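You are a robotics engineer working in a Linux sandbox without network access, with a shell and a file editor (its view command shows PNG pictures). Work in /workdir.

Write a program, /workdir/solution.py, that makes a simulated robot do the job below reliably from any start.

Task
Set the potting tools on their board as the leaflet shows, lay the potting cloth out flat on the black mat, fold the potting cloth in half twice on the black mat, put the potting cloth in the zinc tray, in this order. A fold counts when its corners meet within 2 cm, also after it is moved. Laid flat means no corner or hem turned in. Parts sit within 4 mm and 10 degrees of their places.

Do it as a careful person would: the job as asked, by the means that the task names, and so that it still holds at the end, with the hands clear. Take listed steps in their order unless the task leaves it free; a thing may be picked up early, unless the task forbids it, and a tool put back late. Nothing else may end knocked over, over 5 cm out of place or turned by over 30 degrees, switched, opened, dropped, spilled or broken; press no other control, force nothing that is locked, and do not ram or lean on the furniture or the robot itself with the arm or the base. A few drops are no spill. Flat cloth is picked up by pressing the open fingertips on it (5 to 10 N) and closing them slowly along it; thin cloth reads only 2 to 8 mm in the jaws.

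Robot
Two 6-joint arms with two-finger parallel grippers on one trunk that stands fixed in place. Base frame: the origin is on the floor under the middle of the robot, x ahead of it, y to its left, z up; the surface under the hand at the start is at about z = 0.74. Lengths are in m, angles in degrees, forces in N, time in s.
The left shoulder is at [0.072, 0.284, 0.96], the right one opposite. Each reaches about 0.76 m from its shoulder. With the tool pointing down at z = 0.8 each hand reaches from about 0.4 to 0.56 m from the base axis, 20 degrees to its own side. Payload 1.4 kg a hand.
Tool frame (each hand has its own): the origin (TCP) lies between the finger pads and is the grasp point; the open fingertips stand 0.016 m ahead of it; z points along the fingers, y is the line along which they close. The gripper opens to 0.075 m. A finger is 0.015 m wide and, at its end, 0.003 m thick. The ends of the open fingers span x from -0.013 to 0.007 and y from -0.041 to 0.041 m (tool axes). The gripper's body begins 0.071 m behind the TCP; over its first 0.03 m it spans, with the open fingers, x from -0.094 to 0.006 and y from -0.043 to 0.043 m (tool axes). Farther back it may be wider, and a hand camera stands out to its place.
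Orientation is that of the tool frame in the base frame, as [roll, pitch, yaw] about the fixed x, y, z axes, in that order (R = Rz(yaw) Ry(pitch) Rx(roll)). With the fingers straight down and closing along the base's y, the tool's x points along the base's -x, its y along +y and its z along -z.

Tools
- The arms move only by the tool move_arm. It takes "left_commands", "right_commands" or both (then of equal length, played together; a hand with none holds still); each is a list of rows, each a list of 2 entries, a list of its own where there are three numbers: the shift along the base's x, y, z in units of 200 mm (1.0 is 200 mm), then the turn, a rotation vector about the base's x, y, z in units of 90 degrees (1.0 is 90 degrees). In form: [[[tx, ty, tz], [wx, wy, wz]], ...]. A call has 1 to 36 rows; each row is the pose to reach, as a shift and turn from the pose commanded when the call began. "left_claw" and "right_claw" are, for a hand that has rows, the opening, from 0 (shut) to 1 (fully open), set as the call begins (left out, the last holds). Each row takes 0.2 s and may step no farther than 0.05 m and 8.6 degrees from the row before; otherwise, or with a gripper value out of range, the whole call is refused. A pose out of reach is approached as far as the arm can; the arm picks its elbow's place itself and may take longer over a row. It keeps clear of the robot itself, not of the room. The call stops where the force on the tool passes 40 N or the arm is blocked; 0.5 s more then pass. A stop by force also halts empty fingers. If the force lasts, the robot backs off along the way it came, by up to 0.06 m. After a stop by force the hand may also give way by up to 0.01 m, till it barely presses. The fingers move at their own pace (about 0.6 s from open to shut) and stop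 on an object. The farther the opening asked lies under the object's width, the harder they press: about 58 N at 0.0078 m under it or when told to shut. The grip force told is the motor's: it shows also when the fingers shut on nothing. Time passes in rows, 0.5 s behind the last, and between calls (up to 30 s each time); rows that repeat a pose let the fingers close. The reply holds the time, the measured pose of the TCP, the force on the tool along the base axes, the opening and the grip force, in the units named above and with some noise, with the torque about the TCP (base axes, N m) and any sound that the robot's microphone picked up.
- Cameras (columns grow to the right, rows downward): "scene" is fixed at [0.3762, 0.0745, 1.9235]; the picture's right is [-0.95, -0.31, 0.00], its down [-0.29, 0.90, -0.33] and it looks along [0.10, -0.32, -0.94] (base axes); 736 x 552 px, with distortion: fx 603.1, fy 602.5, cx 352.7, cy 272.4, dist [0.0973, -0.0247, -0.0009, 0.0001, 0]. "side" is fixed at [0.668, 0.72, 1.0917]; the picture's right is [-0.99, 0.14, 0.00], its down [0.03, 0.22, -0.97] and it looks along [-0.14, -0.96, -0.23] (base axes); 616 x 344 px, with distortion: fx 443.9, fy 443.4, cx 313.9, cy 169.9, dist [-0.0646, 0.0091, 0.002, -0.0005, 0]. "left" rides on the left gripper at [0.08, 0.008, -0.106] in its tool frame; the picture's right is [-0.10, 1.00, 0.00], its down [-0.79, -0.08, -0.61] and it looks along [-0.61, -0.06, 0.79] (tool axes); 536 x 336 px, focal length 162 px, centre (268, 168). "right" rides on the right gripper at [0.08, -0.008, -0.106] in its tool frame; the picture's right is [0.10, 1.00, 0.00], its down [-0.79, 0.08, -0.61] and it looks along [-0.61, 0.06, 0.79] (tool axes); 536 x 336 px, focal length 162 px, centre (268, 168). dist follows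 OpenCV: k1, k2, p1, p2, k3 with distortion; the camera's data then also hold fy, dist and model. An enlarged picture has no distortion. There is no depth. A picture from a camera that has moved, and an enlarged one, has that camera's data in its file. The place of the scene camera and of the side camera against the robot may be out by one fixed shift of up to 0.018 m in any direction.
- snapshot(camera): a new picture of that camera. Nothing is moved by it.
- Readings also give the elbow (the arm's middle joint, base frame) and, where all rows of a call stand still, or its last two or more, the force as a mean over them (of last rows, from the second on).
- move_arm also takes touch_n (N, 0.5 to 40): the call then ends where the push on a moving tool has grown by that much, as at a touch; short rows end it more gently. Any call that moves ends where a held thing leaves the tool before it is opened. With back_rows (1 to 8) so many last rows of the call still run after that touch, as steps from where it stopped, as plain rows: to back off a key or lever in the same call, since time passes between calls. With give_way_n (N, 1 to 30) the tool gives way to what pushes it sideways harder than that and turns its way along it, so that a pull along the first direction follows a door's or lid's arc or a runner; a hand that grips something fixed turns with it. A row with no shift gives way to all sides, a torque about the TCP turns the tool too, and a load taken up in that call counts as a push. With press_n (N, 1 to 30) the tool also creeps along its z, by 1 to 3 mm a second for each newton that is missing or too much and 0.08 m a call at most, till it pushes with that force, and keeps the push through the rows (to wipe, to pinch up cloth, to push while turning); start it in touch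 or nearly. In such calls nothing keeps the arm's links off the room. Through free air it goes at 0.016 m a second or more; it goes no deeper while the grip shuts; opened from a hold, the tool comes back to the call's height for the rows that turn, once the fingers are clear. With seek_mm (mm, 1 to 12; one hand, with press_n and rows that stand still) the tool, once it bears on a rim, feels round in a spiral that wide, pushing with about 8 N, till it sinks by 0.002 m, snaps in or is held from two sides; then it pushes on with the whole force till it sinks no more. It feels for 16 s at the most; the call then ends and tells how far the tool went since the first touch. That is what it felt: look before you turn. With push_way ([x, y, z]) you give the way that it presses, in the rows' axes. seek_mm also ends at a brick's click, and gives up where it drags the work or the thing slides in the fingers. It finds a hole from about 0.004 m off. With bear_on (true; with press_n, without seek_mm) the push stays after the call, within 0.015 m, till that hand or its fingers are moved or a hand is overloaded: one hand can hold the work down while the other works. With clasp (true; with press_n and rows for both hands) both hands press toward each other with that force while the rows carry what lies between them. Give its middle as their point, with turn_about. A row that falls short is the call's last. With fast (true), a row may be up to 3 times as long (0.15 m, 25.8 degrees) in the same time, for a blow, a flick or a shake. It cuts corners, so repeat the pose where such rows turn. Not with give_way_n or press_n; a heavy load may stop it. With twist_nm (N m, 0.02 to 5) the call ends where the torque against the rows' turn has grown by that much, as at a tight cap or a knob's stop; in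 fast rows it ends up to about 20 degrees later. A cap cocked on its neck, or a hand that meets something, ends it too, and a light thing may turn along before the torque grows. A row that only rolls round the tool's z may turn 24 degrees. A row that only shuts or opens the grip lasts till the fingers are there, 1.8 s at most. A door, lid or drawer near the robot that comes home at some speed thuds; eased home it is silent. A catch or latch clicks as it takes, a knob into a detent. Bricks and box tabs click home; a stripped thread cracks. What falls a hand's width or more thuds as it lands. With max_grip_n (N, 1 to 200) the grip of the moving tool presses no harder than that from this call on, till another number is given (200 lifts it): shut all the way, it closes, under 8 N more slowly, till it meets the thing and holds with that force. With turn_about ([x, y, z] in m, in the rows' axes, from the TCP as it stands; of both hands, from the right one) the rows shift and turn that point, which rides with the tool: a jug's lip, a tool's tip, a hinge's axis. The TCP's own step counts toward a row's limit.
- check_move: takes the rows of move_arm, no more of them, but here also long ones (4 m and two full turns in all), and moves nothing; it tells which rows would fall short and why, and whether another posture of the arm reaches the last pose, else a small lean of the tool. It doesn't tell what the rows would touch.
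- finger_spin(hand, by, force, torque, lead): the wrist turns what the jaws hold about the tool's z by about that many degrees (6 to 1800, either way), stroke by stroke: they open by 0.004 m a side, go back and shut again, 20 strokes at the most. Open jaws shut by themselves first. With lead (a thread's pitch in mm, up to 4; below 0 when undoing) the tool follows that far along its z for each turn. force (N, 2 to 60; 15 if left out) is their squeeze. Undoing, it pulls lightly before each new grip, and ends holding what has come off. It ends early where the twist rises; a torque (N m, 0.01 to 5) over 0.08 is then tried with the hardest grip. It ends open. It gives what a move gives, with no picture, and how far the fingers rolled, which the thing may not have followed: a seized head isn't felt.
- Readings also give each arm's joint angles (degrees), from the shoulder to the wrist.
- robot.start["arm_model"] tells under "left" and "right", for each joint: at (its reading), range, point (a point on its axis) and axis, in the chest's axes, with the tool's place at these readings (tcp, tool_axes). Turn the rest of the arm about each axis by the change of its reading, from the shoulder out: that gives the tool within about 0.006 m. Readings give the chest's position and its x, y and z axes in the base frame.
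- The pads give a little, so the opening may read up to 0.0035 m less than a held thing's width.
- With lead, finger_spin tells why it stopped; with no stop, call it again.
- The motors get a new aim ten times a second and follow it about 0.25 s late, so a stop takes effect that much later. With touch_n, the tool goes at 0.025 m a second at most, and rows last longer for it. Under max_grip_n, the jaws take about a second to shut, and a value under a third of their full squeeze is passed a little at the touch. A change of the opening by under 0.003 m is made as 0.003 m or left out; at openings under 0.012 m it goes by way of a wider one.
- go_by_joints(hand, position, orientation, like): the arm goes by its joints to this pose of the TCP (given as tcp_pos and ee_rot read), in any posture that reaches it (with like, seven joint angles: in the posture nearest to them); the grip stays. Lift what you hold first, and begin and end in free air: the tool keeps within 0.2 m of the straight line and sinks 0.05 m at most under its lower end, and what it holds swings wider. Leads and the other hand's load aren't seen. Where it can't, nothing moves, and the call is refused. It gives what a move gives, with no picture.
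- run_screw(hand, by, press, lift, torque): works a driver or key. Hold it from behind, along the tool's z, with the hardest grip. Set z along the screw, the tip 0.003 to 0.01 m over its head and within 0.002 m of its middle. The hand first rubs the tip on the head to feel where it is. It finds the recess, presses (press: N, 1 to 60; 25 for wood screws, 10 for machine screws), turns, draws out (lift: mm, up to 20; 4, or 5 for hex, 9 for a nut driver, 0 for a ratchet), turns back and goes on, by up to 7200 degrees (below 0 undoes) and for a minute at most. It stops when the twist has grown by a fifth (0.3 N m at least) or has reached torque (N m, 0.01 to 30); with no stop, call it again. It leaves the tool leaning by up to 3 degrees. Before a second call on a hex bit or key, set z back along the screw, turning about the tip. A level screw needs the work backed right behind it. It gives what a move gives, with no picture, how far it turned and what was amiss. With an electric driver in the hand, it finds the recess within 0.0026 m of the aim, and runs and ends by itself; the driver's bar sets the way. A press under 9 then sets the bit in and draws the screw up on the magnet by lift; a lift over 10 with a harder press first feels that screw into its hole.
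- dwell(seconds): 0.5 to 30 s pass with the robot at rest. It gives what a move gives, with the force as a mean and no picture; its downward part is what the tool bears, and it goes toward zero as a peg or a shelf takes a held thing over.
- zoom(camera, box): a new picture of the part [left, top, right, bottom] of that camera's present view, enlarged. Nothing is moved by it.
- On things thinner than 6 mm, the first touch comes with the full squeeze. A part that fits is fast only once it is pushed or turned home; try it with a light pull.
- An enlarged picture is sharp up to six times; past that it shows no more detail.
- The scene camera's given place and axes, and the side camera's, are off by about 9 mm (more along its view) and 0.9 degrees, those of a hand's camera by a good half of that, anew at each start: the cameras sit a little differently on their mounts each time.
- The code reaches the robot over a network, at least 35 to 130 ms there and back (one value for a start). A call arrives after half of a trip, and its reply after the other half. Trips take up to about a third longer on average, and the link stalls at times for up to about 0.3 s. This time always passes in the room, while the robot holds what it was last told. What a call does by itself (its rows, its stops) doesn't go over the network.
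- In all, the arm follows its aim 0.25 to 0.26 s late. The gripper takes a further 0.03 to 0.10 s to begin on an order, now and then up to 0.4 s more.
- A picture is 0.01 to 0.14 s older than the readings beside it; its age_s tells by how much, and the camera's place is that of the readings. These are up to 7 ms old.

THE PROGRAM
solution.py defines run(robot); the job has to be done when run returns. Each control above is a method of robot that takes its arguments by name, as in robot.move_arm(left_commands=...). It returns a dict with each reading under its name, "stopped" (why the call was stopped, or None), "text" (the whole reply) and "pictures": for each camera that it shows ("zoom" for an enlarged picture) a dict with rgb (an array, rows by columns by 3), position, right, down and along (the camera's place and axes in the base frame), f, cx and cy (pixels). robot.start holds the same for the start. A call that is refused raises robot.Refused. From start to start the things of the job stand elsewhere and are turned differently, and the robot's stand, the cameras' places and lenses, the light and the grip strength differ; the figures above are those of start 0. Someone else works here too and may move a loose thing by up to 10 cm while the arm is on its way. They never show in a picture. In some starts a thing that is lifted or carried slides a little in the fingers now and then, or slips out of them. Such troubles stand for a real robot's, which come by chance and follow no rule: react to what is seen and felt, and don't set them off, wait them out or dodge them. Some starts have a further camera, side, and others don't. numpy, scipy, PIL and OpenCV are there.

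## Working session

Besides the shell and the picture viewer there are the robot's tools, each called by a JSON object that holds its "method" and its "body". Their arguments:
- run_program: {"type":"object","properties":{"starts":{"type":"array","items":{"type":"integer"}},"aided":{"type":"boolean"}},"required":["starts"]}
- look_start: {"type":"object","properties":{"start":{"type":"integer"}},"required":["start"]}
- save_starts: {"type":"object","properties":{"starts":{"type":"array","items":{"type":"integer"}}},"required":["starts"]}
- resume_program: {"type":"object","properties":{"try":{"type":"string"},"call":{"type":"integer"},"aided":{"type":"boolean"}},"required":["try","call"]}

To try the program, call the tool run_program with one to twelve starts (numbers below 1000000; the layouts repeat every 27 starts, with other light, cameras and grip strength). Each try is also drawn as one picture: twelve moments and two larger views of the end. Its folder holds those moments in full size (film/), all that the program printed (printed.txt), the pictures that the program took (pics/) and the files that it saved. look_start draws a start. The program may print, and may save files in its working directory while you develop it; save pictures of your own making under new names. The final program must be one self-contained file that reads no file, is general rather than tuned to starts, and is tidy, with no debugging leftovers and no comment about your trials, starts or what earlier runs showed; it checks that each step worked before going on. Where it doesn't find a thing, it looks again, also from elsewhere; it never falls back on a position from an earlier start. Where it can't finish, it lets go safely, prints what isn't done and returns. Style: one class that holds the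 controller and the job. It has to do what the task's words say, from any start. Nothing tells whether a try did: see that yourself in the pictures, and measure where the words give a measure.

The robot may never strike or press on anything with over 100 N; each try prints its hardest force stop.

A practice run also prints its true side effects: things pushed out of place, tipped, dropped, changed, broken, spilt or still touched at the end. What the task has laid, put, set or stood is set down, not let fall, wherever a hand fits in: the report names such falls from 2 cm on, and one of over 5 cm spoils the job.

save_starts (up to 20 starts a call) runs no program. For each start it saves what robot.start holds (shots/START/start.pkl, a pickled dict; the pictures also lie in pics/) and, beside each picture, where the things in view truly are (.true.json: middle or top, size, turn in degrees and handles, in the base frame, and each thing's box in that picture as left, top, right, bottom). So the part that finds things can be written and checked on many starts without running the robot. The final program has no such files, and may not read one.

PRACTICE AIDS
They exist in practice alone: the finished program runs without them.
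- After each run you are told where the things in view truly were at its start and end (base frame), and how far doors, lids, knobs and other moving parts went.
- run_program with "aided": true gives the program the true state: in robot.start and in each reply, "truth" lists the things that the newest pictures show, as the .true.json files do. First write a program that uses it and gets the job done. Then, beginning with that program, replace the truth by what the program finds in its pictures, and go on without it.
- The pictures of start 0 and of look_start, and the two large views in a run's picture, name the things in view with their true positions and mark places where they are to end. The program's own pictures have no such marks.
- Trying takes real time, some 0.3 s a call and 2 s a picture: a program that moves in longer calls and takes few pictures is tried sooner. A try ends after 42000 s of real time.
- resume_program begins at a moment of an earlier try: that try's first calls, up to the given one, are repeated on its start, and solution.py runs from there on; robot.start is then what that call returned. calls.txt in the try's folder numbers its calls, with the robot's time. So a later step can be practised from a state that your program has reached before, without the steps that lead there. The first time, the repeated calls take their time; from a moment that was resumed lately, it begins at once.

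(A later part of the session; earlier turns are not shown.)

```bash
cd /workdir && grep -l "seek_item" t*.py | tr '\n' ' '; ls runs | awk -F_ '{print $1}' | uniq -c | tail -30 | tr '\n' ' '; du -sh runs; ls runs/092_start205/pics | head -70 | tr '\n' ' '; cat runs/092_start205/pics/058_zoom.json; ls runs/092_start205 | grep -v "^p_\|^v_"; grep -n "def survey" -A28 src/*.py; grep -n "def zoom_on" -A22 src/*.py; grep -n "def picture" -A22 src/*.py
```

```text
t119.py t28.py t35.py t36.py       1 062       1 063       1 064       1 065       1 066       1 067       1 068       1 069       1 070       1 071       1 072       1 073       1 074       1 075       1 076       1 077       4 078       1 079       1 080       1 081       1 082       1 083       4 085       4 086       8 087      12 088      12 089      12 090      12 091      12 092 27G	runs
000_left.json 000_left.png 000_right.json 000_right.png 000_scene.json 000_scene.png 000_side.json 000_side.png 005_scene.json 005_scene.png 008_left.json 008_left.png 010_left.json 010_left.png 013_left.json 013_left.png 015_left.json 015_left.png 018_left.json 018_left.png 020_left.json 020_left.png 023_left.json 023_left.png 025_left.json 025_left.png 028_left.json 028_left.png 033_right.json 033_right.png 035_right.json 035_right.png 038_right.json 038_right.png 040_right.json 040_right.png 043_right.json 043_right.png 045_right.json 045_right.png 048_right.json 048_right.png 050_right.json 050_right.png 053_right.json 053_right.png 057_scene.json 057_scene.png 058_zoom.json 058_zoom.png 059_zoom.json 059_zoom.png 060_zoom.json 060_zoom.png 061_zoom.json 061_zoom.png 062_zoom.json 062_zoom.png 063_zoom.json 063_zoom.png 064_zoom.json 064_zoom.png 065_zoom.json 065_zoom.png 066_zoom.json 066_zoom.png 067_zoom.json 067_zoom.png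 068_zoom.json 068_zoom.png {"position": [0.4516, -0.1134, 1.9872], "right": [0.7724, 0.6352, 0.0], "down": [0.6345, -0.7716, -0.0458], "along": [-0.0291, 0.0354, -0.9989], "f": 1153.9, "cx": 650.9, "cy": 16.2, "age_s": 0.024}calls.txt
dev.txt
film
film.png
pics
printed.txt
solution.py
src/g_arms.py:189:    def survey(self, cam, least):
src/g_arms.py-190-        """Finds mat, board and tray in a scene picture and fits the camera's pose to them; tells whether this share of their edges showed."""
src/g_arms.py-191-        mat, board, hidden = find_mat(cam)[0], find_board(cam)[0], cam.covered.astype(np.uint8)
src/g_arms.py-192-        if board is None:
src/g_arms.py-193-            return False
src/g_arms.py-194-        overlaid = hidden.copy()
src/g_arms.py-195-        for T, half in ((board, BOARD_HALF), (find_tray(cam)[0], TRAY_HALF)):
src/g_arms.py-196-            paint_hull(overlaid, cam, apply(T, box_corners([0, 0, 0], [*half + 0.005, 0.01])))
src/g_arms.py-197-
src/g_arms.py-198-        def views(v):
src/g_arms.py-199-            c, b = moved_camera(cam, nudged(cam.T, v)), slid(board, v[9:])
src/g_arms.py-200-            return [(c, slid(mat, v[6:9]), MAT_EDGES, overlaid), (c, b, lambda: board_edges(c, b), hidden)]
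src/g_arms.py-201-
src/g_arms.py-202-        fit = fit_outlines(views, [0.015] * 3 + [0.012] * 3 + [0.02, 0.02, 0.05] * 2, (8, 5, 3, 2))
src/g_arms.py-203-        log('survey %.2f %d' % (fit.share, fit.good))  # DEV
src/g_arms.py-204-        if fit.share > least:
src/g_arms.py-205-            self.scene_pose, self.mat, self.board = nudged(cam.T, fit.v), slid(mat, fit.v[6:9]), slid(board, fit.v[9:])
src/g_arms.py-206-            self.tray = find_tray(moved_camera(cam, self.scene_pose))[0]
src/g_arms.py-207-        return self.tray is not None
src/g_arms.py-208-
src/g_arms.py-209-    def sight_landmarks(self, hand, cam, reaches):
src/g_arms.py-210-        """Fits the pose of a hand's camera to the mat and the board."""
src/g_arms.py-211-        T = true_pose(hand, self.errors[hand], cam.angles, cam.sense) @ true_mount(hand, self.errors[hand])
src/g_arms.py-212-
src/g_arms.py-213-        def views(v):
src/g_arms.py-214-            c = moved_camera(cam, nudged(T, v))
src/g_arms.py-215-            return [(c, self.mat, MAT_EDGES, None), (c, self.board, lambda: board_edges(c, self.board), None)]
src/g_arms.py-216-
src/g_arms.py-217-        fit = fit_outlines(views, np.repeat([0.06, 0.02], 3), reaches)
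src/g_arms.py:163:    def zoom_on(self, name, points):
src/g_arms.py-164-        """An enlarged picture that holds these points."""
src/g_arms.py-165-        pixels, size = self.pixels_of(name, np.reshape(points, (-1, 3)))
src/g_arms.py-166-        return self.picture(name, [*np.clip(pixels.min(0), 0, size - 30), *np.clip(pixels.max(0), 30, size)])
src/g_arms.py-167-
src/g_arms.py-168-    def lookouts(self):
src/g_arms.py-169-        """Takes each hand in turn to places high over the table and yields it there, for a look from elsewhere."""
src/g_arms.py-170-        for hand in HANDS:
src/g_arms.py-171-            for q in self.calibration_poses(hand, 3):
src/g_arms.py-172-                self.play({hand: self.way_to(hand, q)}, still=3, free=True)
src/g_arms.py-173-                yield hand
src/g_arms.py-174-            self.park()
src/g_arms.py-175-
src/g_arms.py-176-    def robot_mask(self, cam, name):
src/g_arms.py-177-        mask = np.zeros(cam.rgb.shape[:2], np.uint8)
src/g_arms.py-178-        paint_hull(mask, cam, box_corners(*PLATFORM))
src/g_arms.py-179-        for hand in HANDS:
src/g_arms.py-180-            T = cam.T @ inverse(true_mount(hand, self.errors[hand])) if hand == name else self.where(hand)
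src/g_arms.py-181-            for block in hand_blocks(self.gap(hand)):
src/g_arms.py-182-                paint_hull(mask, cam, apply(T, block))
src/g_arms.py-183-            if hand != name:
src/g_arms.py-184-                joints = np.vstack([SHOULDER[hand] - 0.08 * UP, arm_joints(hand, self.motor_angles(hand))])
src/g_arms.py-185-                for a, b in zip(joints, joints[1:]):
src/g_arms.py:141:    def picture(self, name, box=None):
src/g_arms.py-142-        """A developed picture with the camera at its best known pose and the robot blanked out."""
src/g_arms.py-143-        if box is None:
src/g_arms.py-144-            cam = camera_of(self.robot.snapshot(camera=name)["pictures"][name])
src/g_arms.py-145-            if self.gains.get(name) is None:
src/g_arms.py-146-                self.gains[name] = colour_gain(cam.rgb)
src/g_arms.py-147-        else:
src/g_arms.py-148-            cam = camera_of(self.robot.zoom(camera=name, box=[int(round(b)) for b in box])["pictures"]["zoom"])
src/g_arms.py-149-        if name in HANDS:
src/g_arms.py-150-            cam.angles, cam.sense = solve_arm(name, cam.T @ inverse(MOUNT[name]))[0], self.sense[name].copy()
src/g_arms.py-151-            cam.T = true_pose(name, self.errors[name], cam.angles, cam.sense) @ true_mount(name, self.errors[name])
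src/g_arms.py-152-        elif self.scene_pose is not None:
src/g_arms.py-153-            cam.T = self.scene_pose
src/g_arms.py-154-        gain = self.gains[name]
src/g_arms.py-155-        return cover(develop(cam, np.ones(3) if gain is None else gain), self.robot_mask(cam, name))
src/g_arms.py-156-
src/g_arms.py-157-    def pixels_of(self, name, points):
src/g_arms.py-158-        """Where points would show in a camera's whole picture, and that picture's size."""
src/g_arms.py-159-        if name in HANDS:
src/g_arms.py-160-            return project(NS(T=self.where(name) @ true_mount(name, self.errors[name]), **HAND_LENS), points), 2 * HAND_LENS["c"] + 1
src/g_arms.py-161-        return project(moved_camera(self.scene, self.scene_pose), points), np.array(self.scene.rgb.shape[1::-1])
src/g_arms.py-162-
src/g_arms.py-163-    def zoom_on(self, name, points):
```

```bash
cd /workdir && cat tr.py; grep -n "def draw_near" -A30 src/*.py; grep -n "def lookouts" -A25 src/*.py; grep -n "MOVE twine\|look .*\|INSPECT" runs/092_start205/dev.txt | grep -n "twine"
```

```text
import json,pickle,glob,numpy as np
def truth(i):
    T={}
    for f in glob.glob(f'/workdir/shots/{i}/pics/*.true.json'):
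        for t in json.load(open(f))['things']:
            if t['name'] not in T or 'scene' in f: T[t['name']]=t
    return T
def start(i): return pickle.load(open(f'/workdir/shots/{i}/start.pkl','rb'))
src/m_room.py:179:    def draw_near(self, item):
src/m_room.py-180-        """Draws the tray and all that is in it a little nearer if an item lies in it out of reach."""
src/m_room.py-181-        inside = {name: inverse(self.tray) @ P for name, P in self.poses.items() if self.floor_under(P[:3, 3]) == TRAY_Z}
src/m_room.py-182-        way = min(((SHOULDER[h] - self.poses[item.name][:3, 3]) * [1, 1, 0] for h in HANDS), key=norm)
src/m_room.py-183-        if item.name in inside and norm(way) > 0.57 and not self.off_table(shifted(self.tray, 0.03 * unit(way)), TRAY_HALF):
src/m_room.py-184-            self.drag_tray(0.03 * unit(way), False)
src/m_room.py-185-            self.poses.update({name: self.tray @ P for name, P in inside.items()})
src/m_room.py-186-
src/m_room.py-187-    def clear_tray(self):
src/m_room.py-188-        """Draws the empty tray away until the cloth has room between it and the board."""
src/m_room.py-189-        F = self.table_frame()
src/m_room.py-190-        for attempt in range(4):
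src/m_room.py-191-            wanted = min(-0.015, 0.02 - self.intrusion(self.board, BOARD_HALF) - 0.03)
src/m_room.py-192-            if self.intrusion(self.tray, TRAY_HALF) < wanted + 0.025:
src/m_room.py-193-                break
src/m_room.py-194-            shifts = [length * sign * self.tray[:3, k] for k, sign in itertools.product((0, 1), (1, -1)) for length in np.arange(0.02, 0.2, 0.01)
src/m_room.py-195-                      if sign * self.tray[:3, k] @ F[:3, 1] < -0.45]
src/m_room.py-196-            self.drag_tray(min(shifts, key=lambda by: 5 * max(self.intrusion(shifted(self.tray, by), TRAY_HALF) - wanted, 0)
src/m_room.py-197-                               + norm(by) + 20 * self.off_table(shifted(self.tray, by), TRAY_HALF)), attempt % 2 == 0)
src/m_room.py-198-
src/m_room.py-199-    def strayed(self, name):
src/m_room.py-200-        return (self.homes[name] - getattr(self, name))[:3, 3] * [1, 1, 0]
src/m_room.py-201-
src/m_room.py-202-    def return_furniture(self):
src/m_room.py-203-        """Puts tray and board back where they stood; tells whether both are there."""
src/m_room.py-204-        for attempt in range(6):
src/m_room.py-205-            if norm(self.strayed("tray")) > STRAY - 0.012:
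src/m_room.py-206-                self.drag_tray(self.strayed("tray"), attempt % 2 == 0)
src/m_room.py-207-        for _ in range(5):
src/m_room.py-208-            plan = norm(self.strayed("board")) > STRAY + 0.004 and self.plan_board_return()
src/m_room.py-209-            if plan and plan.cost < 50:
src/g_arms.py:168:    def lookouts(self):
src/g_arms.py-169-        """Takes each hand in turn to places high over the table and yields it there, for a look from elsewhere."""
src/g_arms.py-170-        for hand in HANDS:
src/g_arms.py-171-            for q in self.calibration_poses(hand, 3):
src/g_arms.py-172-                self.play({hand: self.way_to(hand, q)}, still=3, free=True)
src/g_arms.py-173-                yield hand
src/g_arms.py-174-            self.park()
src/g_arms.py-175-
src/g_arms.py-176-    def robot_mask(self, cam, name):
src/g_arms.py-177-        mask = np.zeros(cam.rgb.shape[:2], np.uint8)
src/g_arms.py-178-        paint_hull(mask, cam, box_corners(*PLATFORM))
src/g_arms.py-179-        for hand in HANDS:
src/g_arms.py-180-            T = cam.T @ inverse(true_mount(hand, self.errors[hand])) if hand == name else self.where(hand)
src/g_arms.py-181-            for block in hand_blocks(self.gap(hand)):
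src/g_arms.py-182-                paint_hull(mask, cam, apply(T, block))
src/g_arms.py-183-            if hand != name:
src/g_arms.py-184-                joints = np.vstack([SHOULDER[hand] - 0.08 * UP, arm_joints(hand, self.motor_angles(hand))])
src/g_arms.py-185-                for a, b in zip(joints, joints[1:]):
src/g_arms.py-186-                    paint_hull(mask, cam, np.vstack([box_corners(a, 0.035), box_corners(b, 0.035)]))
src/g_arms.py-187-        return cv2.dilate(mask, np.ones((5, 5), np.uint8))
src/g_arms.py-188-
src/g_arms.py-189-    def survey(self, cam, least):
src/g_arms.py-190-        """Finds mat, board and tray in a scene picture and fits the camera's pose to them; tells whether this share of their edges showed."""
src/g_arms.py-191-        mat, board, hidden = find_mat(cam)[0], find_board(cam)[0], cam.covered.astype(np.uint8)
src/g_arms.py-192-        if board is None:
src/g_arms.py-193-            return False
5:145:MOVE twine spool None t 258 
6:203:MOVE twine spool None t 258 
7:270:MOVE twine spool left seat cost 0.2 lean -0 h 0.816 to [0.43 0.41] t 280 
14:351:MOVE twine spool None t 392 
15:369:MOVE twine spool None t 392 
29:568:MOVE twine spool None t 840 
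```

```bash
cd /workdir && grep -n "^class " src/*.py; sed -n 1,60p src/g_arms.py; grep -n "def cover" -A12 src/*.py; sed -n 60,100p src/f_items.py; cat runs/092_start205/pics/005_scene.json
```

```text
src/g_arms.py:3:class PottingJob:


class PottingJob:
    """Drives the two arms through the whole job."""

    def __init__(self, robot):
        self.robot = robot
        self.reading = robot.start
        self.errors = {h: np.zeros(len(ERROR_SPREAD)) for h in HANDS}
        self.band = {h: np.tile(FRICTION_BAND, (2, 1)) for h in HANDS}
        self.aim = {h: self.motor_angles(h) for h in HANDS}
        self.sense = {h: np.zeros(6) for h in HANDS}
        self.aim_lost, self.parking = dict.fromkeys(HANDS, True), dict.fromkeys(HANDS, PARKED)
        self.gains = {name: colour_gain(p["rgb"]) for name, p in robot.start["pictures"].items()}
        self.scene, self.scene_pose = camera_of(robot.start["pictures"]["scene"]), None
        self.mat = self.board = self.tray = None
        self.poses, self.first_seen, self.rolls, self.decoys = {}, {}, {}, []
        self.handled, self.delivered, self.seated, self.inspected = set(), set(), set(), set()
        self.ground, self.heap, self.homes = None, [], {}

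    # ------------------------------------------------------------ moving

    def motor_angles(self, hand):
        return solve_arm(hand, read_pose(self.reading, hand))[0]

    def where(self, hand):
        return true_pose(hand, self.errors[hand], self.motor_angles(hand), self.sense[hand])

    def gap(self, hand):
        return self.reading[hand + "_finger_gap"]

    def angles_for(self, hand, T):
        """Motor angles that put the tool at these true poses, backlash aside, and their slack."""
        q, slack = solve_arm(hand, pose(p=-self.errors[hand][16:19]) @ T)
        q = q - joint_errors(self.errors[hand], q, 0.0)
        return q, np.minimum(slack + 0.07 * (slack > 0), np.minimum(q - JOINT_LOW, JOINT_HIGH - q).min(-1))

    def aims_along(self, hand, path):
        """Motor aims that lead each joint along a path through its friction band and backlash."""
        anchor, sense = self.motor_angles(hand), self.sense[hand].copy()
        play = self.errors[hand][6:12]
        lag = self.aim[hand] - anchor
        anchor = anchor + play * sense
        aims, senses = [], []
        for q in path:
            moving = np.abs(q - anchor) > 0.0015
            way = np.sign(q - anchor)
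            band = np.where(way > 0, *self.band[hand]) * friction_load(q)
            stuck = np.clip(lag * way, band, 1.6 * band) if len(path) == 1 else band
            lag, sense, anchor = np.where(moving, way * stuck, lag), np.where(moving, way, sense), np.where(moving, q, anchor)
            aims.append(np.clip(anchor - play * sense + lag, JOINT_LOW, JOINT_HIGH))
            senses.append(sense)
        return aims, senses

    def regain_aim(self, hand):
        """Aims the motors where they stand: a stop or a pressing move leaves their aim unknown."""
        self.aim[hand], self.aim_lost[hand] = self.motor_angles(hand), False
        try:
            self.reading = self.robot.go_by_joints(hand=hand, position=self.reading[hand + "_tcp_pos"], like=self.reading[hand + "_joint angles"],
                                                   orientation=self.reading[hand + "_ee_rot"])
src/c_body.py:92:def cover(cam, mask):
src/c_body.py-93-    """Blanks every colour where the mask is set."""
src/c_body.py-94-    cam.covered = mask > 0
src/c_body.py-95-    cam.tones[cam.covered] = (5.0, 5.0, 0.0)
src/c_body.py-96-    cam.maps = {}
src/c_body.py-97-    return cam
src/c_body.py-98-
src/c_body.py-99-
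src/c_body.py-100-def shown(cam, points):
src/c_body.py-101-    """The share of these points that lie in a picture and are not covered there."""
src/c_body.py-102-    pixels = project(cam, points[None])
src/c_body.py-103-    return (in_view(cam, pixels) & (sample(cam.covered.astype(np.uint8), pixels) == 0)).mean()
src/c_body.py-104-
        points.append(lattice - np.maximum(distance_to(item.solids[-1], lattice), 0)[:, None]
                      * np.array([unit((p - low - half) * [1, 1, 0]) for p in lattice]))
    item.bulk = np.concatenate(points)
    return item


def upright(name, step, well, parts, grip_height, width, force, pointed=lambda cam, T: T):
    """A round thing; its frame lies on its axis, at the height where it is gripped."""
    grasps = [pose(R, 0.003 * R[:, 0]) for yaw in np.radians(np.arange(0, 360, 15))
              for R in (hand_axes(yaw, lean) for lean in np.radians([-26, -14, 0, 12, 24, 33, 41, 47, 52]))]
    raising = [pose(TOPPLED.T @ hand_axes(math.pi * (lean > 0), lean)) for lean in np.radians([-33, -29, -25, 34, 38, 42, 46])]
    turning = [pose(TOPPLED.T @ hand_axes(yaw, lean)) for yaw in (0, math.pi) for lean in np.radians([-24, -12, 0, 12, 24, 36])]
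    parts = [(colour, points - grip_height * UP) for colour, points in parts]
    return kit_item(name, [*well, grip_height - WELL_DEPTH], parts, step=step, upright=True, rest=grip_height, width=width, force=force,
                    opening=width + 0.014, sway=0.17, grasps=np.array(grasps), raising=np.array(raising), turning=np.array(turning),
                    tilts=np.eye(4)[None], pointed=pointed, other_holds=[])


def tool_hold(x, width, depth):
    """How a lying tool is gripped this far from the middle of its handle, with the fingertips so deep under its axis."""
    grasps = [pose(R, [x, 0, abs(R[2, 0]) * 0.006 - depth] - R @ FINGERTIP) for yaw in (0, math.pi)
              for R in (hand_axes(yaw, lean) for lean in np.radians(np.arange(-24, 41, 8)))]
    return {"grasps": np.array(grasps), "width": width, "opening": 1.15 * width + 0.0083, "depth": depth}


def hand_tool(name, step, head, blade, eighths=(0, 1, -1, 2), head_colour="grey+black", neck=0.004):
    """A tool with an eight-sided handle; its frame lies in the middle of that, with x toward its head.

    Its blade shows by which of these eighths of a turn it lies rolled over. Its other holds serve where something lies
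    against it, or where a hand only reaches it askew, so that the closing fingers have to turn it."""
    tag = name.split()[0]
    others = [tool_hold(-0.026, 0.018, 0.004), tool_hold(0.03, 0.018, 0.004), tool_hold(0.05, neck, 0.0065)]
    others += [{**tool_hold(0.0, 0.018, 0.004), "opening": gap, "tilts": np.array([pose(turn(a * UP)) for a in (-skew, skew)])}
               for skew, gap in ((0.5, 0.046), (0.95, 0.07))]
    parts = [("pale" if tag == "white" else tag, lying(lathed([(-39, 7), (-36, 9.74), (36, 9.74), (39, 7)], 8)))]
    parts += [(head_colour, head[0])] + [(None, points) for points in head[1:]]
    tilts = [pose(turn([a, 0, 0]), [0, -0.009 * a, 0.011 * abs(a)]) for a in np.radians([0, -7, 7, -13, 13, -18, 18])]
    return kit_item(name, [SLOT_X, TAGS[tag] + 0.001, 0.009 - SLOT_DEPTH], parts, step=step, upright=False, rest=0.009, force=25,
                    sway=0.42, tilts=np.array(tilts), pointed=head_turned, other_holds=others, **tool_hold(0.008, 0.018, 0.004),
                    blade=NS(parts=[NS(colour=head_colour, points=points) for points in blade]), eighths=eighths)

{"position": [0.4516, -0.1134, 1.9872], "right": [0.7724, 0.6352, 0.0], "down": [0.6345, -0.7716, -0.0458], "along": [-0.0291, 0.0354, -0.9989], "f": 593.8, "cx": 352.7, "cy": 272.4, "fy": 593.2, "dist": [0.0973, -0.0247, -0.0009, 0.0001, 0], "model": "radial", "age_s": 0.052}
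```

```bash
cd /workdir && cat > t169.py <<'EOF'
exec(open('dev.py').read())
log=lambda *a:None
from multiprocessing import Pool
def prep(d):
    key='tmp/prep_%s.pkl'%os.path.basename(d)
    if os.path.exists(key): return pickle.load(open(key,'rb'))
    fs=sorted(glob.glob(d+'/pics/*.png'),key=lambda f:int(os.path.basename(f).split('_')[0]))
    z=[i for i,f in enumerate(fs) if 'zoom' in f and 'scene' in fs[i-1]][0]
    G=colour_gain(load(d+'/pics/000_scene.png').rgb)
    c=load(fs[z-1]);cover(develop(c,G),np.zeros(c.rgb.shape[:2]))
    j=PottingJob.__new__(PottingJob);j.tray=None
    j.survey(c,0.3)
    r=dict(G=G,T=j.scene_pose,tray=j.tray,board=j.board,mat=j.mat,zoom=fs[z],scene=fs[z-1],rest=[f for f in itertools.takewhile(lambda f:'zoom' in f,fs[z+1:])])
    pickle.dump(r,open(key,'wb'));return r
SP=KIT[2]
def variant(cols): return NS(**{**vars(SP),'parts':[NS(colour=c,points=p.points) for c,p in zip(cols,SP.parts)]})
COLOURS['cream']=((0.11,0.42),(-0.4,-0.16),(5.15,9.0),0.05)
V=[SP,variant(['tan+cream']*3)]
def one(d):
    try: r=prep(d)
    except Exception as e: return d+' '+repr(e)
    z=load(r['zoom']);z.T=r['T'];cover(develop(z,r['G']),np.zeros(z.rgb.shape[:2]))
    pl=apply(r['tray'],box_grid((0,0),TRAY_HALF-.015,.004))
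    out=[];ps=[]
    for it in V:
        f=seek_item(z,it,pl,r['tray']);out.append('%.2f'%(f.quality if f else 0));ps.append(f.pose[:3,3] if f else np.zeros(3))
    t=sample(z.tones,project(z,(ps[-1]+box_grid((0,0),(.008,.008),.004,.014)))[None])[0].mean(0)
    dec=[]
    c=load(r['rest'][-1]);c.T=r['T'];cover(develop(c,r['G']),np.zeros(c.rgb.shape[:2]))
    for it in V:
        f=seek_item(c,it,apply(r['mat'],box_grid((0,0),(.22,.22),.004)),r['tray']);dec.append('%.2f'%(f.quality if f else 0))
    return '%s %s d %.1f top %s decoy %s'%(d[-12:],out,norm(ps[0]-ps[1])*1e3,t.round(2),dec)
if __name__=='__main__':
    ds=sorted(glob.glob('runs/08[7-9]_*')+glob.glob('runs/09*'))
    with Pool(2) as p:
        for l in p.imap(one,ds): print(l,flush=True)
EOF
time OMP_NUM_THREADS=1 python t169.py
```

```text
087_start100 ['0.87', '0.88'] d 0.0 top [ 0.24 -0.38  5.17] decoy ['0.40', '0.35']
087_start106 ['0.13', '0.80'] d 19.1 top [ 0.17 -0.21  5.48] decoy ['0.15', '0.26']
087_start114 ['0.92', '0.92'] d 0.0 top [ 0.22 -0.36  5.12] decoy ['0.25', '0.25']
/087_start58 ['0.93', '0.93'] d 0.0 top [ 0.23 -0.37  5.06] decoy ['0.34', '0.34']
/087_start62 ['1.02', '1.01'] d 0.0 top [ 0.22 -0.38  5.15] decoy ['0.34', '0.27']
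/087_start81 ['0.92', '0.92'] d 0.0 top [ 0.23 -0.38  5.09] decoy ['0.22', '0.46']
/087_start94 ['0.90', '0.90'] d 0.0 top [ 0.22 -0.36  5.17] decoy ['0.12', '0.47']
/087_start98 ['0.91', '0.94'] d 0.0 top [ 0.22 -0.33  5.25] decoy ['0.16', '0.43']
088_start108 ['1.02', '1.02'] d 0.0 top [ 0.25 -0.41  4.96] decoy ['0.20', '0.43']
088_start109 ['0.90', '0.92'] d 0.0 top [ 0.21 -0.35  5.14] decoy ['0.25', '0.36']
088_start110 ['0.94', '0.95'] d 0.0 top [ 0.23 -0.33  5.14] decoy ['0.28', '0.40']
088_start111 ['0.94', '0.94'] d 0.0 top [ 0.22 -0.37  5.13] decoy ['0.19', '0.26']
088_start112 ['0.95', '0.95'] d 0.0 top [ 0.23 -0.38  5.08] decoy ['0.38', '0.38']
088_start113 ['0.93', '0.93'] d 0.0 top [ 0.22 -0.34  5.  ] decoy ['0.46', '0.46']
088_start115 ['0.69', '0.88'] d 0.0 top [ 0.19 -0.31  5.31] decoy ['0.42', '0.41']
088_start117 ['0.85', '0.85'] d 0.0 top [ 0.23 -0.35  5.19] decoy ['0.28', '0.39']
088_start118 ['0.92', '0.93'] d 0.0 top [ 0.26 -0.39  5.1 ] decoy ['0.43', '0.40']
088_start119 ['0.97', '0.97'] d 0.0 top [ 0.24 -0.37  5.15] decoy ['0.24', '0.33']
088_start120 ['0.92', '0.93'] d 0.0 top [ 0.2  -0.35  5.24] decoy ['0.21', '0.26']
088_start122 ['0.90', '0.91'] d 0.0 top [ 0.21 -0.35  5.14] decoy ['0.24', '0.30']
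089_start135 ['0.93', '0.93'] d 0.0 top [ 0.23 -0.38  4.95] decoy ['0.42', '0.33']
089_start139 ['0.97', '0.97'] d 0.0 top [ 0.24 -0.38  5.08] decoy ['0.38', '0.38']
089_start141 ['0.97', '0.97'] d 0.0 top [ 0.23 -0.37  5.13] decoy ['0.32', '0.17']
089_start143 ['0.96', '0.96'] d 0.0 top [ 0.23 -0.38  5.03] decoy ['0.43', '0.43']
089_start150 ['0.82', '0.90'] d 0.0 top [ 0.23 -0.36  5.27] decoy ['0.39', '0.43']
089_start152 ['0.83', '0.85'] d 0.0 top [ 0.2  -0.29  5.14] decoy ['0.44', '0.30']
089_start155 ['0.96', '0.96'] d 0.0 top [ 0.24 -0.38  5.12] decoy ['0.39', '0.43']
089_start157 ['0.25', '0.25'] d 0.0 top [ 0.37 -0.54  4.82] decoy ['0.27', '0.27']
089_start160 ['0.94', '0.94'] d 0.0 top [ 0.21 -0.36  5.14] decoy ['0.17', '0.30']
089_start162 ['0.94', '0.94'] d 0.0 top [ 0.25 -0.39  5.01] decoy ['0.30', '0.38']
089_start168 ['0.90', '0.91'] d 0.0 top [ 0.23 -0.38  5.16] decoy ['0.31', '0.38']
runs/089_start170 IndexError('list index out of range')
090_start121 ['0.99', '0.99'] d 0.0 top [ 0.24 -0.36  5.09] decoy ['0.29', '0.41']
090_start124 ['0.62', '0.78'] d 0.1 top [ 0.19 -0.26  5.21] decoy ['0.39', '0.39']
090_start126 ['0.90', '0.91'] d 0.0 top [ 0.21 -0.33  5.11] decoy ['0.10', '0.30']
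090_start127 ['0.95', '0.95'] d 0.0 top [ 0.25 -0.38  5.13] decoy ['0.43', '0.43']
090_start129 ['0.76', '0.88'] d 0.0 top [ 0.2  -0.31  5.26] decoy ['0.27', '0.28']
090_start131 ['0.89', '0.89'] d 0.0 top [ 0.25 -0.38  5.07] decoy ['0.41', '0.41']
090_start132 ['0.90', '0.90'] d 0.0 top [ 0.23 -0.36  5.09] decoy ['0.20', '0.45']
090_start134 ['0.87', '0.88'] d 0.0 top [ 0.22 -0.35  5.1 ] decoy ['0.44', '0.42']
090_start136 ['0.97', '0.97'] d 0.0 top [ 0.25 -0.4   5.08] decoy ['0.35', '0.43']
090_start142 ['0.93', '0.93'] d 0.0 top [ 0.23 -0.35  5.12] decoy ['0.39', '0.39']
runs/090_start145 IndexError('list index out of range')
/090_start33 ['0.92', '0.92'] d 0.0 top [ 0.22 -0.35  5.12] decoy ['0.26', '0.26']
091_start145 ['0.90', '0.90'] d 0.0 top [ 0.26 -0.37  5.16] decoy ['0.39', '0.51']
091_start171 ['0.61', '0.87'] d 0.0 top [ 0.19 -0.25  5.29] decoy ['0.27', '0.48']
091_start173 ['0.95', '0.95'] d 0.0 top [ 0.22 -0.36  5.12] decoy ['0.21', '0.26']
091_start174 ['0.90', '0.90'] d 0.0 top [ 0.25 -0.39  5.11] decoy ['0.29', '0.29']
091_start176 ['0.94', '0.95'] d 0.0 top [ 0.23 -0.36  5.14] decoy ['0.20', '0.22']
091_start177 ['0.93', '0.93'] d 0.0 top [ 0.24 -0.37  5.14] decoy ['0.40', '0.31']
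091_start179 ['0.93', '0.93'] d 0.0 top [ 0.22 -0.35  5.11] decoy ['0.25', '0.38']
091_start182 ['0.96', '0.96'] d 0.0 top [ 0.22 -0.36  5.16] decoy ['0.22', '0.42']
091_start184 ['0.87', '0.90'] d 0.0 top [ 0.22 -0.31  5.25] decoy ['0.26', '0.42']
091_start187 ['0.73', '0.76'] d 0.1 top [ 0.19 -0.29  5.17] decoy ['0.39', '0.40']
091_start191 ['0.96', '0.96'] d 0.0 top [ 0.24 -0.37  5.04] decoy ['0.27', '0.35']
091_start193 ['0.96', '0.96'] d 0.0 top [ 0.22 -0.35  5.12] decoy ['0.40', '0.26']
092_start200 ['0.93', '0.93'] d 0.0 top [ 0.23 -0.36  5.17] decoy ['0.12', '0.38']
092_start201 ['0.95', '0.95'] d 0.0 top [ 0.23 -0.37  5.16] decoy ['0.23', '0.35']
092_start202 ['0.91', '0.91'] d 0.0 top [ 0.23 -0.34  5.04] decoy ['0.44', '0.44']
092_start203 ['0.85', '0.84'] d 0.0 top [ 0.23 -0.38  5.1 ] decoy ['0.22', '0.22']
092_start204 ['0.80', '0.86'] d 0.0 top [ 0.21 -0.3   5.16] decoy ['0.43', '0.44']
092_start205 ['0.39', '0.82'] d 0.2 top [ 0.17 -0.23  5.39] decoy ['0.42', '0.35']
092_start206 ['0.95', '0.95'] d 0.0 top [ 0.24 -0.36  5.12] decoy ['0.19', '0.33']
092_start207 ['0.93', '0.93'] d 0.0 top [ 0.23 -0.36  5.15] decoy ['0.31', '0.35']
092_start208 ['0.93', '0.93'] d 0.0 top [ 0.22 -0.35  5.15] decoy ['0.27', '0.30']
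092_start209 ['0.91', '0.91'] d 0.0 top [ 0.23 -0.36  5.25] decoy ['0.17', '0.50']
092_start210 ['0.59', '0.89'] d 0.0 top [ 0.2  -0.25  5.35] decoy ['0.44', '0.43']
092_start211 ['0.91', '0.91'] d 0.0 top [ 0.25 -0.36  5.15] decoy ['0.38', '0.38']
real	1m16.130s
user	2m24.204s
sys	0m4.165s
```

```bash
cd /workdir && grep -n "spool" runs/089_start157/dev.txt | head -20; grep -n "spool" runs/087_start106/dev.txt | head -30; ls runs/*/p_*sits* 2>/dev/null | wc -l; ls runs/*/p_*sits* | awk -F/ '{print substr($2,1,3)}' | uniq -c | tr '\n' ' '; grep -n "def dev_pic" -A8 ilib.py */ilib.py 2>/dev/null | head -20
```

```text
7:   seek twine spool 0.10 True err [-6 17 -2] -1 tilt 0
8:   seek twine spool 0.18 True err [-6 15 -2] -1 tilt 0
9:   seek twine spool 0.18 True err [-6 15 -2] -1 tilt 0
10:   seek twine spool 0.22 True err [-12 421  15] -1 tilt 0
11:   seek twine spool 0.22 True err [-12 421  15] -1 tilt 0
12:   seek twine spool 0.22 True err [-12 421  15] -1 tilt 0
13:   seek twine spool 0.22 True err [-12 421  15] -1 tilt 0
14:   seek twine spool 0.40 True err [122 563  15] -1 tilt 0
15:   seek twine spool 0.41 True err [122 563  15] -1 tilt 0
16:   seek twine spool 0.41 True err [122 563  15] -1 tilt 0
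17:   seek twine spool 0.41 True err [122 563  15] -1 tilt 0
39:   seek twine spool 0.09 True err [-6 17 -2] -1 tilt 0
40:   seek twine spool 0.11 True err [-6 17 -2] -1 tilt 0
41:   seek twine spool 0.13 True err [238 -54  -1] -1 tilt 0
42:   seek twine spool 0.19 True err [  6 286  -5] -1 tilt 0
43:   seek twine spool 0.19 True err [  6 286  -5] -1 tilt 0
44:   seek twine spool 0.19 True err [  6 286  -5] -1 tilt 0
45:   seek twine spool 0.19 True err [  6 286  -5] -1 tilt 0
46:   seek twine spool 0.41 True err [144 674  15] -1 tilt 0
47:   seek twine spool 0.41 True err [144 674  15] -1 tilt 0
6:   seek twine spool 0.17 True err [10 10 -1] -2 tilt 0
7:   seek twine spool 0.17 True err [10 10 -1] -2 tilt 0
8:   seek twine spool 0.20 True err [10 10  0] -2 tilt 0
9:   seek twine spool 0.20 True err [10 10  0] -2 tilt 0
10:   seek twine spool 0.20 True err [10 10  0] -2 tilt 0
11:   seek twine spool 0.23 True err [ 82 363  -4] -2 tilt 0
12:   seek twine spool 0.26 True err [ 79 364  -4] -2 tilt 0
13:   seek twine spool 0.34 True err [100 914  16] -2 tilt 0
14:   seek twine spool 0.36 True err [ 82 810  16] -2 tilt 0
15:   seek twine spool 0.36 True err [ 82 810  16] -2 tilt 0
16:   seek twine spool 0.36 True err [ 82 810  16] -2 tilt 0
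35:   seek twine spool 0.15 True err [11 11 -1] -2 tilt 0
36:   seek twine spool 0.15 True err [11 11 -1] -2 tilt 0
37:   seek twine spool 0.19 True err [10 11 -1] -2 tilt 0
38:   seek twine spool 0.19 True err [10 11 -1] -2 tilt 0
39:   seek twine spool 0.19 True err [10 11 -1] -2 tilt 0
40:   seek twine spool 0.24 True err [ 82 363  -4] -2 tilt 0
41:   seek twine spool 0.27 True err [ 56 437  -4] -2 tilt 0
42:   seek twine spool 0.36 True err [ 99 914  16] -2 tilt 0
43:   seek twine spool 0.36 True err [ 99 914  16] -2 tilt 0
44:   seek twine spool 0.36 True err [ 99 914  16] -2 tilt 0
45:   seek twine spool 0.36 True err [ 99 914  16] -2 tilt 0
65:   seek twine spool 0.16 True err [10 10 -1] -2 tilt 0
66:   seek twine spool 0.16 True err [10 10 -1] -2 tilt 0
67:   seek twine spool 0.19 True err [10 10 -1] -2 tilt 0
68:   seek twine spool 0.19 True err [10 10 -1] -2 tilt 0
69:   seek twine spool 0.19 True err [10 10 -1] -2 tilt 0
70:   seek twine spool 0.25 True err [ 82 363  -4] -2 tilt 0
71:   seek twine spool 0.25 True err [ 82 363  -4] -2 tilt 0
72:   seek twine spool 0.36 True err [100 915  16] -2 tilt 0
149
     47 031      68 033      34 044 exp/ilib.py:16:def dev_pic(j,kind,cam,it,P):
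exp/ilib.py-17-    if not getattr(j,'keep',0): return
exp/ilib.py-18-    d=slim(cam);d['rgb']=cv2.imencode('.png',cam.rgb)[1];d['covered']=np.packbits(cam.covered)
exp/ilib.py-19-    pickle.dump(dict(kind=kind,cam=d,item=it.name,P=P,truth=dict(j.robot.truth),board=j.board,poses=dict(j.poses),gains=j.gains,tools={h:j.where(h) for h in HANDS}),open('p_%03d_%s.pkl'%(len(PICS),kind),'wb'));PICS.append(kind)
exp/ilib.py-20-def dev_area(j,cam,it,places,best):
exp/ilib.py-21-    if it.name in j.handled and best: k=getattr(j,'keep',0);j.keep=1;dev_pic(j,'area',cam,it,best.pose);j.keep=k
```

```bash
cd /workdir && cat > t170.py <<'EOF'
exec(open('t169.py').read().split("if __name__")[0])
ims=[]
for d in ('runs/089_start157','runs/087_start106'):
    r=prep(d);z=load(r['zoom']);z.T=r['T'];cover(develop(z,r['G']),np.zeros(z.rgb.shape[:2]));print(z.rgb.shape,r['G'])
    ims+= [np.hstack([cv2.resize(z.rgb,(600,560)),cv2.resize(np.dstack([likeness(z,'tan+cream')*255]*3),(600,560))])]
save('tmp/m.png',np.vstack(ims))
EOF
python t170.py
```

```text
(550, 736, 3) [0.7948 0.8384 0.8469]
(550, 736, 3) [1.1482 1.1828 1.1579]
```

View /workdir/tmp/m.png

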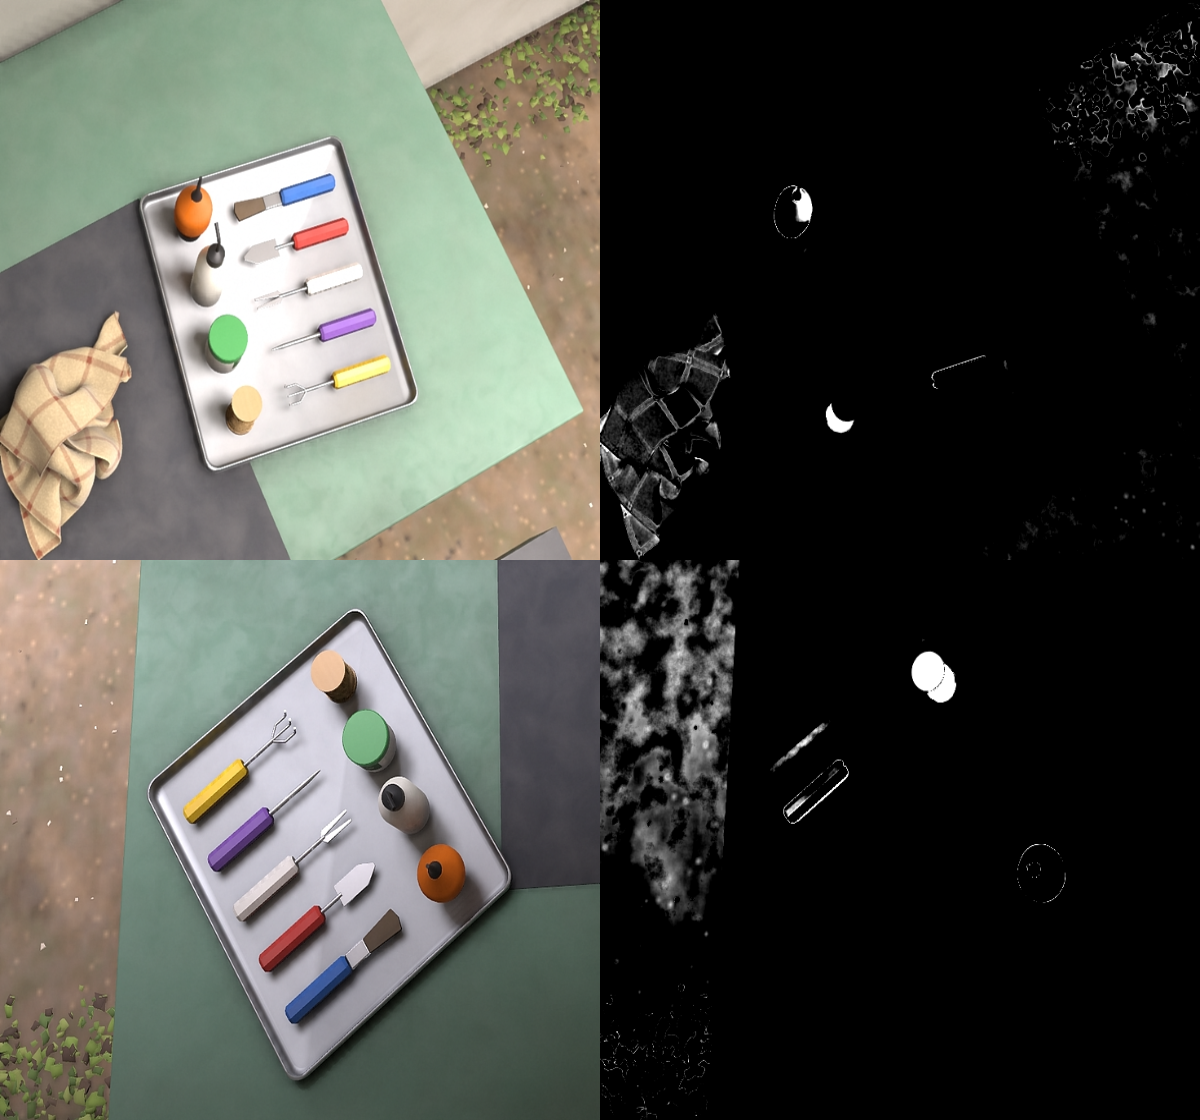

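```bash
cd /workdir && cat > t170.py <<'EOF'
exec(open('t169.py').read().split("if __name__")[0])
r=prep('runs/089_start157');z=load(r['zoom']);z.T=r['T'];cover(develop(z,r['G']),np.zeros(z.rgb.shape[:2]))
for n,(x,y) in dict(top=(245,403),side=(238,425),fork=(335,279),bottle=(205,285),tray=(280,215),cloth=(60,400),rake=(365,372)).items():
    u=int(x*736/600),int(y*550/560);print(n,z.rgb[u[1],u[0]],z.tones[u[1],u[0]])
EOF
python t170.py
```

```text
top [254 224 166] [ 0.0689 -0.277   5.2766]
side [145 112  75] [ 0.1895 -0.3507  4.6336]
fork [255 255 254] [-0.0001 -0.0022  5.3881]
bottle [210 198 184] [ 0.0041 -0.0616  5.1592]
tray [254 254 254] [-0.0016  0.0011  5.3852]
cloth [221 178 142] [ 0.1558 -0.2016  5.0617]
rake [255 255 174] [-0.0516 -0.3563  5.4002]
```

```bash
cd /workdir && cat > t171.py <<'EOF'
exec(open('t169.py').read().split("if __name__")[0])
COLOURS['cream']=((0.03,0.42),(-0.42,-0.16),(5.15,9.0),0.05)
def two(d):
    try: r=prep(d)
    except Exception as e: return d+' '+repr(e)
    z=load(r['zoom']);z.T=r['T'];cover(develop(z,r['G']),np.zeros(z.rgb.shape[:2]))
    pl=apply(r['tray'],box_grid((0,0),TRAY_HALF-.015,.004))
    out=[]
    for it in KIT:
        f=seek_item(z,V[1] if it is SP else it,pl,r['tray']);q=f.quality if f else 0;out.append('%.2f%s'%(q,'*' if q<.56 else ' '))
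    c=load(r['rest'][-1]);c.T=r['T'];cover(develop(c,r['G']),np.zeros(c.rgb.shape[:2]))
    f=seek_item(c,V[1],apply(r['mat'],box_grid((0,0),(.22,.22),.004)),r['tray'])
    return d[-12:]+' '+' '.join(out)+' decoy %.2f'%(f.quality if f else 0)
if __name__=='__main__':
    ds=sorted(glob.glob('runs/08[5-9]_*')+glob.glob('runs/09*'))
    with Pool(2) as p:
        for l in p.imap(two,ds): print(l,flush=True)
EOF
time OMP_NUM_THREADS=1 python t171.py
```

```text
/085_start60 0.71  0.72  0.91  0.79  0.72  0.70  0.69  0.75  0.79  decoy 0.48
/085_start63 0.85  0.74  0.90  0.89  0.68  0.73  0.77  0.74  0.79  decoy 0.53
/085_start66 0.73  0.74  0.90  0.78  0.67  0.73  0.82  0.73  0.77  decoy 0.38
/085_start79 0.85  0.70  0.90  0.81  0.81  0.68  0.65  0.79  0.73  decoy 0.40
/086_start58 0.67  0.71  0.94  0.71  0.76  0.59  0.73  0.74  0.80  decoy 0.33
/086_start62 0.90  0.78  1.02  0.93  0.66  0.72  0.78  0.82  0.85  decoy 0.38
/086_start68 0.83  0.86  0.87  0.87  0.71  0.71  0.76  0.75  0.79  decoy 0.34
/086_start87 0.69  0.76  0.90  0.89  0.77  0.74  0.65  0.77  0.73  decoy 0.33
087_start100 0.81  0.68  0.88  0.83  0.71  0.72  0.80  0.77  0.77  decoy 0.36
087_start106 1.00  0.80  0.81  0.79  0.73  0.54* 0.54* 0.63  0.67  decoy 0.32
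087_start114 0.69  0.71  0.92  0.81  0.75  0.69  0.67  0.79  0.75  decoy 0.25
/087_start58 0.68  0.70  0.93  0.73  0.76  0.68  0.73  0.74  0.80  decoy 0.34
/087_start62 0.89  0.78  1.01  0.93  0.66  0.72  0.78  0.82  0.85  decoy 0.36
/087_start81 0.86  0.77  0.92  0.84  0.82  0.67  0.78  0.82  0.65  decoy 0.42
/087_start94 0.63  0.75  0.90  0.86  0.84  0.72  0.60  0.82  0.84  decoy 0.48
/087_start98 0.88  0.68  0.94  0.85  0.72  0.73  0.67  0.62  0.78  decoy 0.44
088_start108 0.92  0.71  1.02  0.82  0.80  0.60  0.81  0.78  0.80  decoy 0.41
088_start109 0.71  0.76  0.92  0.91  0.72  0.78  0.65  0.65  0.81  decoy 0.54
088_start110 0.98  0.65  0.95  0.77  0.87  0.72  0.82  0.73  0.78  decoy 0.42
088_start111 0.83  0.75  0.94  0.81  0.72  0.78  0.73  0.83  0.83  decoy 0.33
088_start112 0.74  0.70  0.95  0.77  0.80  0.67  0.75  0.76  0.79  decoy 0.38
088_start113 0.65  0.72  0.93  0.85  0.81  0.70  0.77  0.77  0.75  decoy 0.46
088_start115 0.55* 0.53* 0.89  0.89  0.72  0.67  0.64  0.29* 0.77  decoy 0.53
088_start117 0.80  0.73  0.85  0.89  0.71  0.70  0.79  0.77  0.78  decoy 0.42
088_start118 0.90  0.69  0.93  0.80  0.71  0.76  0.84  0.78  0.82  decoy 0.40
088_start119 0.90  0.70  0.97  0.78  0.85  0.56* 0.83  0.72  0.80  decoy 0.47
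088_start120 0.54* 0.72  0.93  0.82  0.69  0.80  0.71  0.82  0.80  decoy 0.28
088_start122 0.82  0.81  0.91  0.89  0.70  0.78  0.68  0.80  0.78  decoy 0.39
089_start135 0.84  0.79  0.93  0.88  0.82  0.73  0.76  0.81  0.82  decoy 0.46
089_start139 0.92  0.78  0.97  0.80  0.80  0.75  0.82  0.65  0.81  decoy 0.38
089_start141 0.74  0.65  0.97  0.81  0.71  0.79  0.69  0.78  0.79  decoy 0.33
089_start143 0.80  0.71  0.96  0.87  0.82  0.85  0.75  0.85  0.85  decoy 0.43
089_start150 0.74  0.75  0.90  0.94  0.67  0.71  0.75  0.67  0.76  decoy 0.43
089_start152 0.76  0.66  0.85  0.93  0.80  0.50* 0.71  0.58  0.73  decoy 0.30
089_start155 0.77  0.73  0.96  0.90  0.84  0.81  0.87  0.68  0.89  decoy 0.48
089_start157 0.67  0.54* 0.84  0.86  0.67  0.33* 0.62  0.20* 0.70  decoy 0.35
089_start160 0.92  0.75  0.94  0.80  0.79  0.77  0.70  0.78  0.84  decoy 0.40
089_start162 0.82  0.60  0.94  0.76  0.76  0.57  0.80  0.63  0.77  decoy 0.38
089_start168 0.73  0.78  0.91  0.84  0.72  0.82  0.82  0.82  0.79  decoy 0.40
runs/089_start170 IndexError('list index out of range')
090_start121 0.78  0.65  0.99  0.79  0.75  0.66  0.84  0.79  0.79  decoy 0.45
090_start124 0.87  0.76  0.78  0.87  0.73  0.56* 0.67  0.58  0.67  decoy 0.39
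090_start126 0.82  0.67  0.91  0.88  0.70  0.59  0.66  0.69  0.81  decoy 0.36
090_start127 0.77  0.75  0.95  0.87  0.76  0.69  0.82  0.65  0.79  decoy 0.43
090_start129 0.70  0.72  0.88  0.92  0.72  0.81  0.73  0.73  0.83  decoy 0.34
090_start131 0.82  0.74  0.89  0.93  0.73  0.79  0.77  0.74  0.80  decoy 0.41
090_start132 0.72  0.71  0.90  0.84  0.85  0.71  0.71  0.71  0.78  decoy 0.47
090_start134 0.64  0.73  0.88  0.91  0.76  0.74  0.83  0.69  0.71  decoy 0.42
090_start136 0.92  0.85  0.97  0.82  0.87  0.84  0.79  0.89  0.75  decoy 0.43
090_start142 0.86  0.71  0.93  0.86  0.68  0.75  0.79  0.68  0.78  decoy 0.34
runs/090_start145 IndexError('list index out of range')
/090_start33 0.88  0.69  0.92  0.83  0.70  0.80  0.71  0.81  0.77  decoy 0.26
091_start145 0.77  0.74  0.90  0.80  0.73  0.68  0.77  0.74  0.78  decoy 0.52
091_start171 0.85  0.79  0.87  0.93  0.81  0.67  0.76  0.75  0.73  decoy 0.43
091_start173 0.81  0.66  0.95  0.86  0.76  0.48* 0.54* 0.61  0.57  decoy 0.35
091_start174 0.84  0.80  0.90  0.75  0.70  0.72  0.83  0.79  0.82  decoy 0.28
091_start176 0.83  0.78  0.95  0.84  0.73  0.73  0.68  0.80  0.77  decoy 0.24
091_start177 0.79  0.76  0.93  0.88  0.77  0.73  0.77  0.76  0.79  decoy 0.31
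091_start179 0.90  0.73  0.93  0.83  0.77  0.64  0.78  0.77  0.75  decoy 0.38
091_start182 0.73  0.67  0.96  0.77  0.78  0.74  0.61  0.75  0.75  decoy 0.49
091_start184 0.83  0.68  0.90  0.89  0.70  0.80  0.79  0.77  0.79  decoy 0.43
091_start187 0.93  0.73  0.76  0.81  0.81  0.39* 0.67  0.56* 0.71  decoy 0.33
091_start191 0.86  0.76  0.96  0.81  0.76  0.71  0.79  0.66  0.81  decoy 0.38
091_start193 0.69  0.73  0.96  0.83  0.80  0.67  0.67  0.71  0.75  decoy 0.38
092_start200 0.83  0.70  0.93  0.86  0.76  0.56* 0.58  0.68  0.73  decoy 0.41
092_start201 0.74  0.81  0.95  0.82  0.75  0.65  0.80  0.75  0.79  decoy 0.38
092_start202 0.81  0.69  0.91  0.91  0.75  0.64  0.74  0.65  0.74  decoy 0.44
092_start203 0.75  0.76  0.84  0.87  0.68  0.64  0.67  0.72  0.77  decoy 0.30
092_start204 0.70  0.65  0.86  0.89  0.72  0.66  0.76  0.72  0.74  decoy 0.43
092_start205 0.82  0.80  0.82  0.51* 0.75  0.48* 0.53* 0.63  0.56* decoy 0.35
092_start206 0.82  0.62  0.95  0.86  0.83  0.70  0.81  0.82  0.58  decoy 0.33
092_start207 0.80  0.66  0.93  0.90  0.71  0.71  0.81  0.68  0.73  decoy 0.44
092_start208 0.87  0.62  0.93  0.88  0.66  0.73  0.74  0.73  0.80  decoy 0.33
092_start209 0.74  0.74  0.91  0.83  0.75  0.78  0.65  0.85  0.86  decoy 0.57
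092_start210 1.01  0.73  0.89  0.79  0.78  0.66  0.79  0.76  0.77  decoy 0.41
092_start211 0.87  0.67  0.91  0.82  0.76  0.70  0.87  0.67  0.82  decoy 0.38
real	0m33.902s
user	1m5.046s
sys	0m1.314s
```

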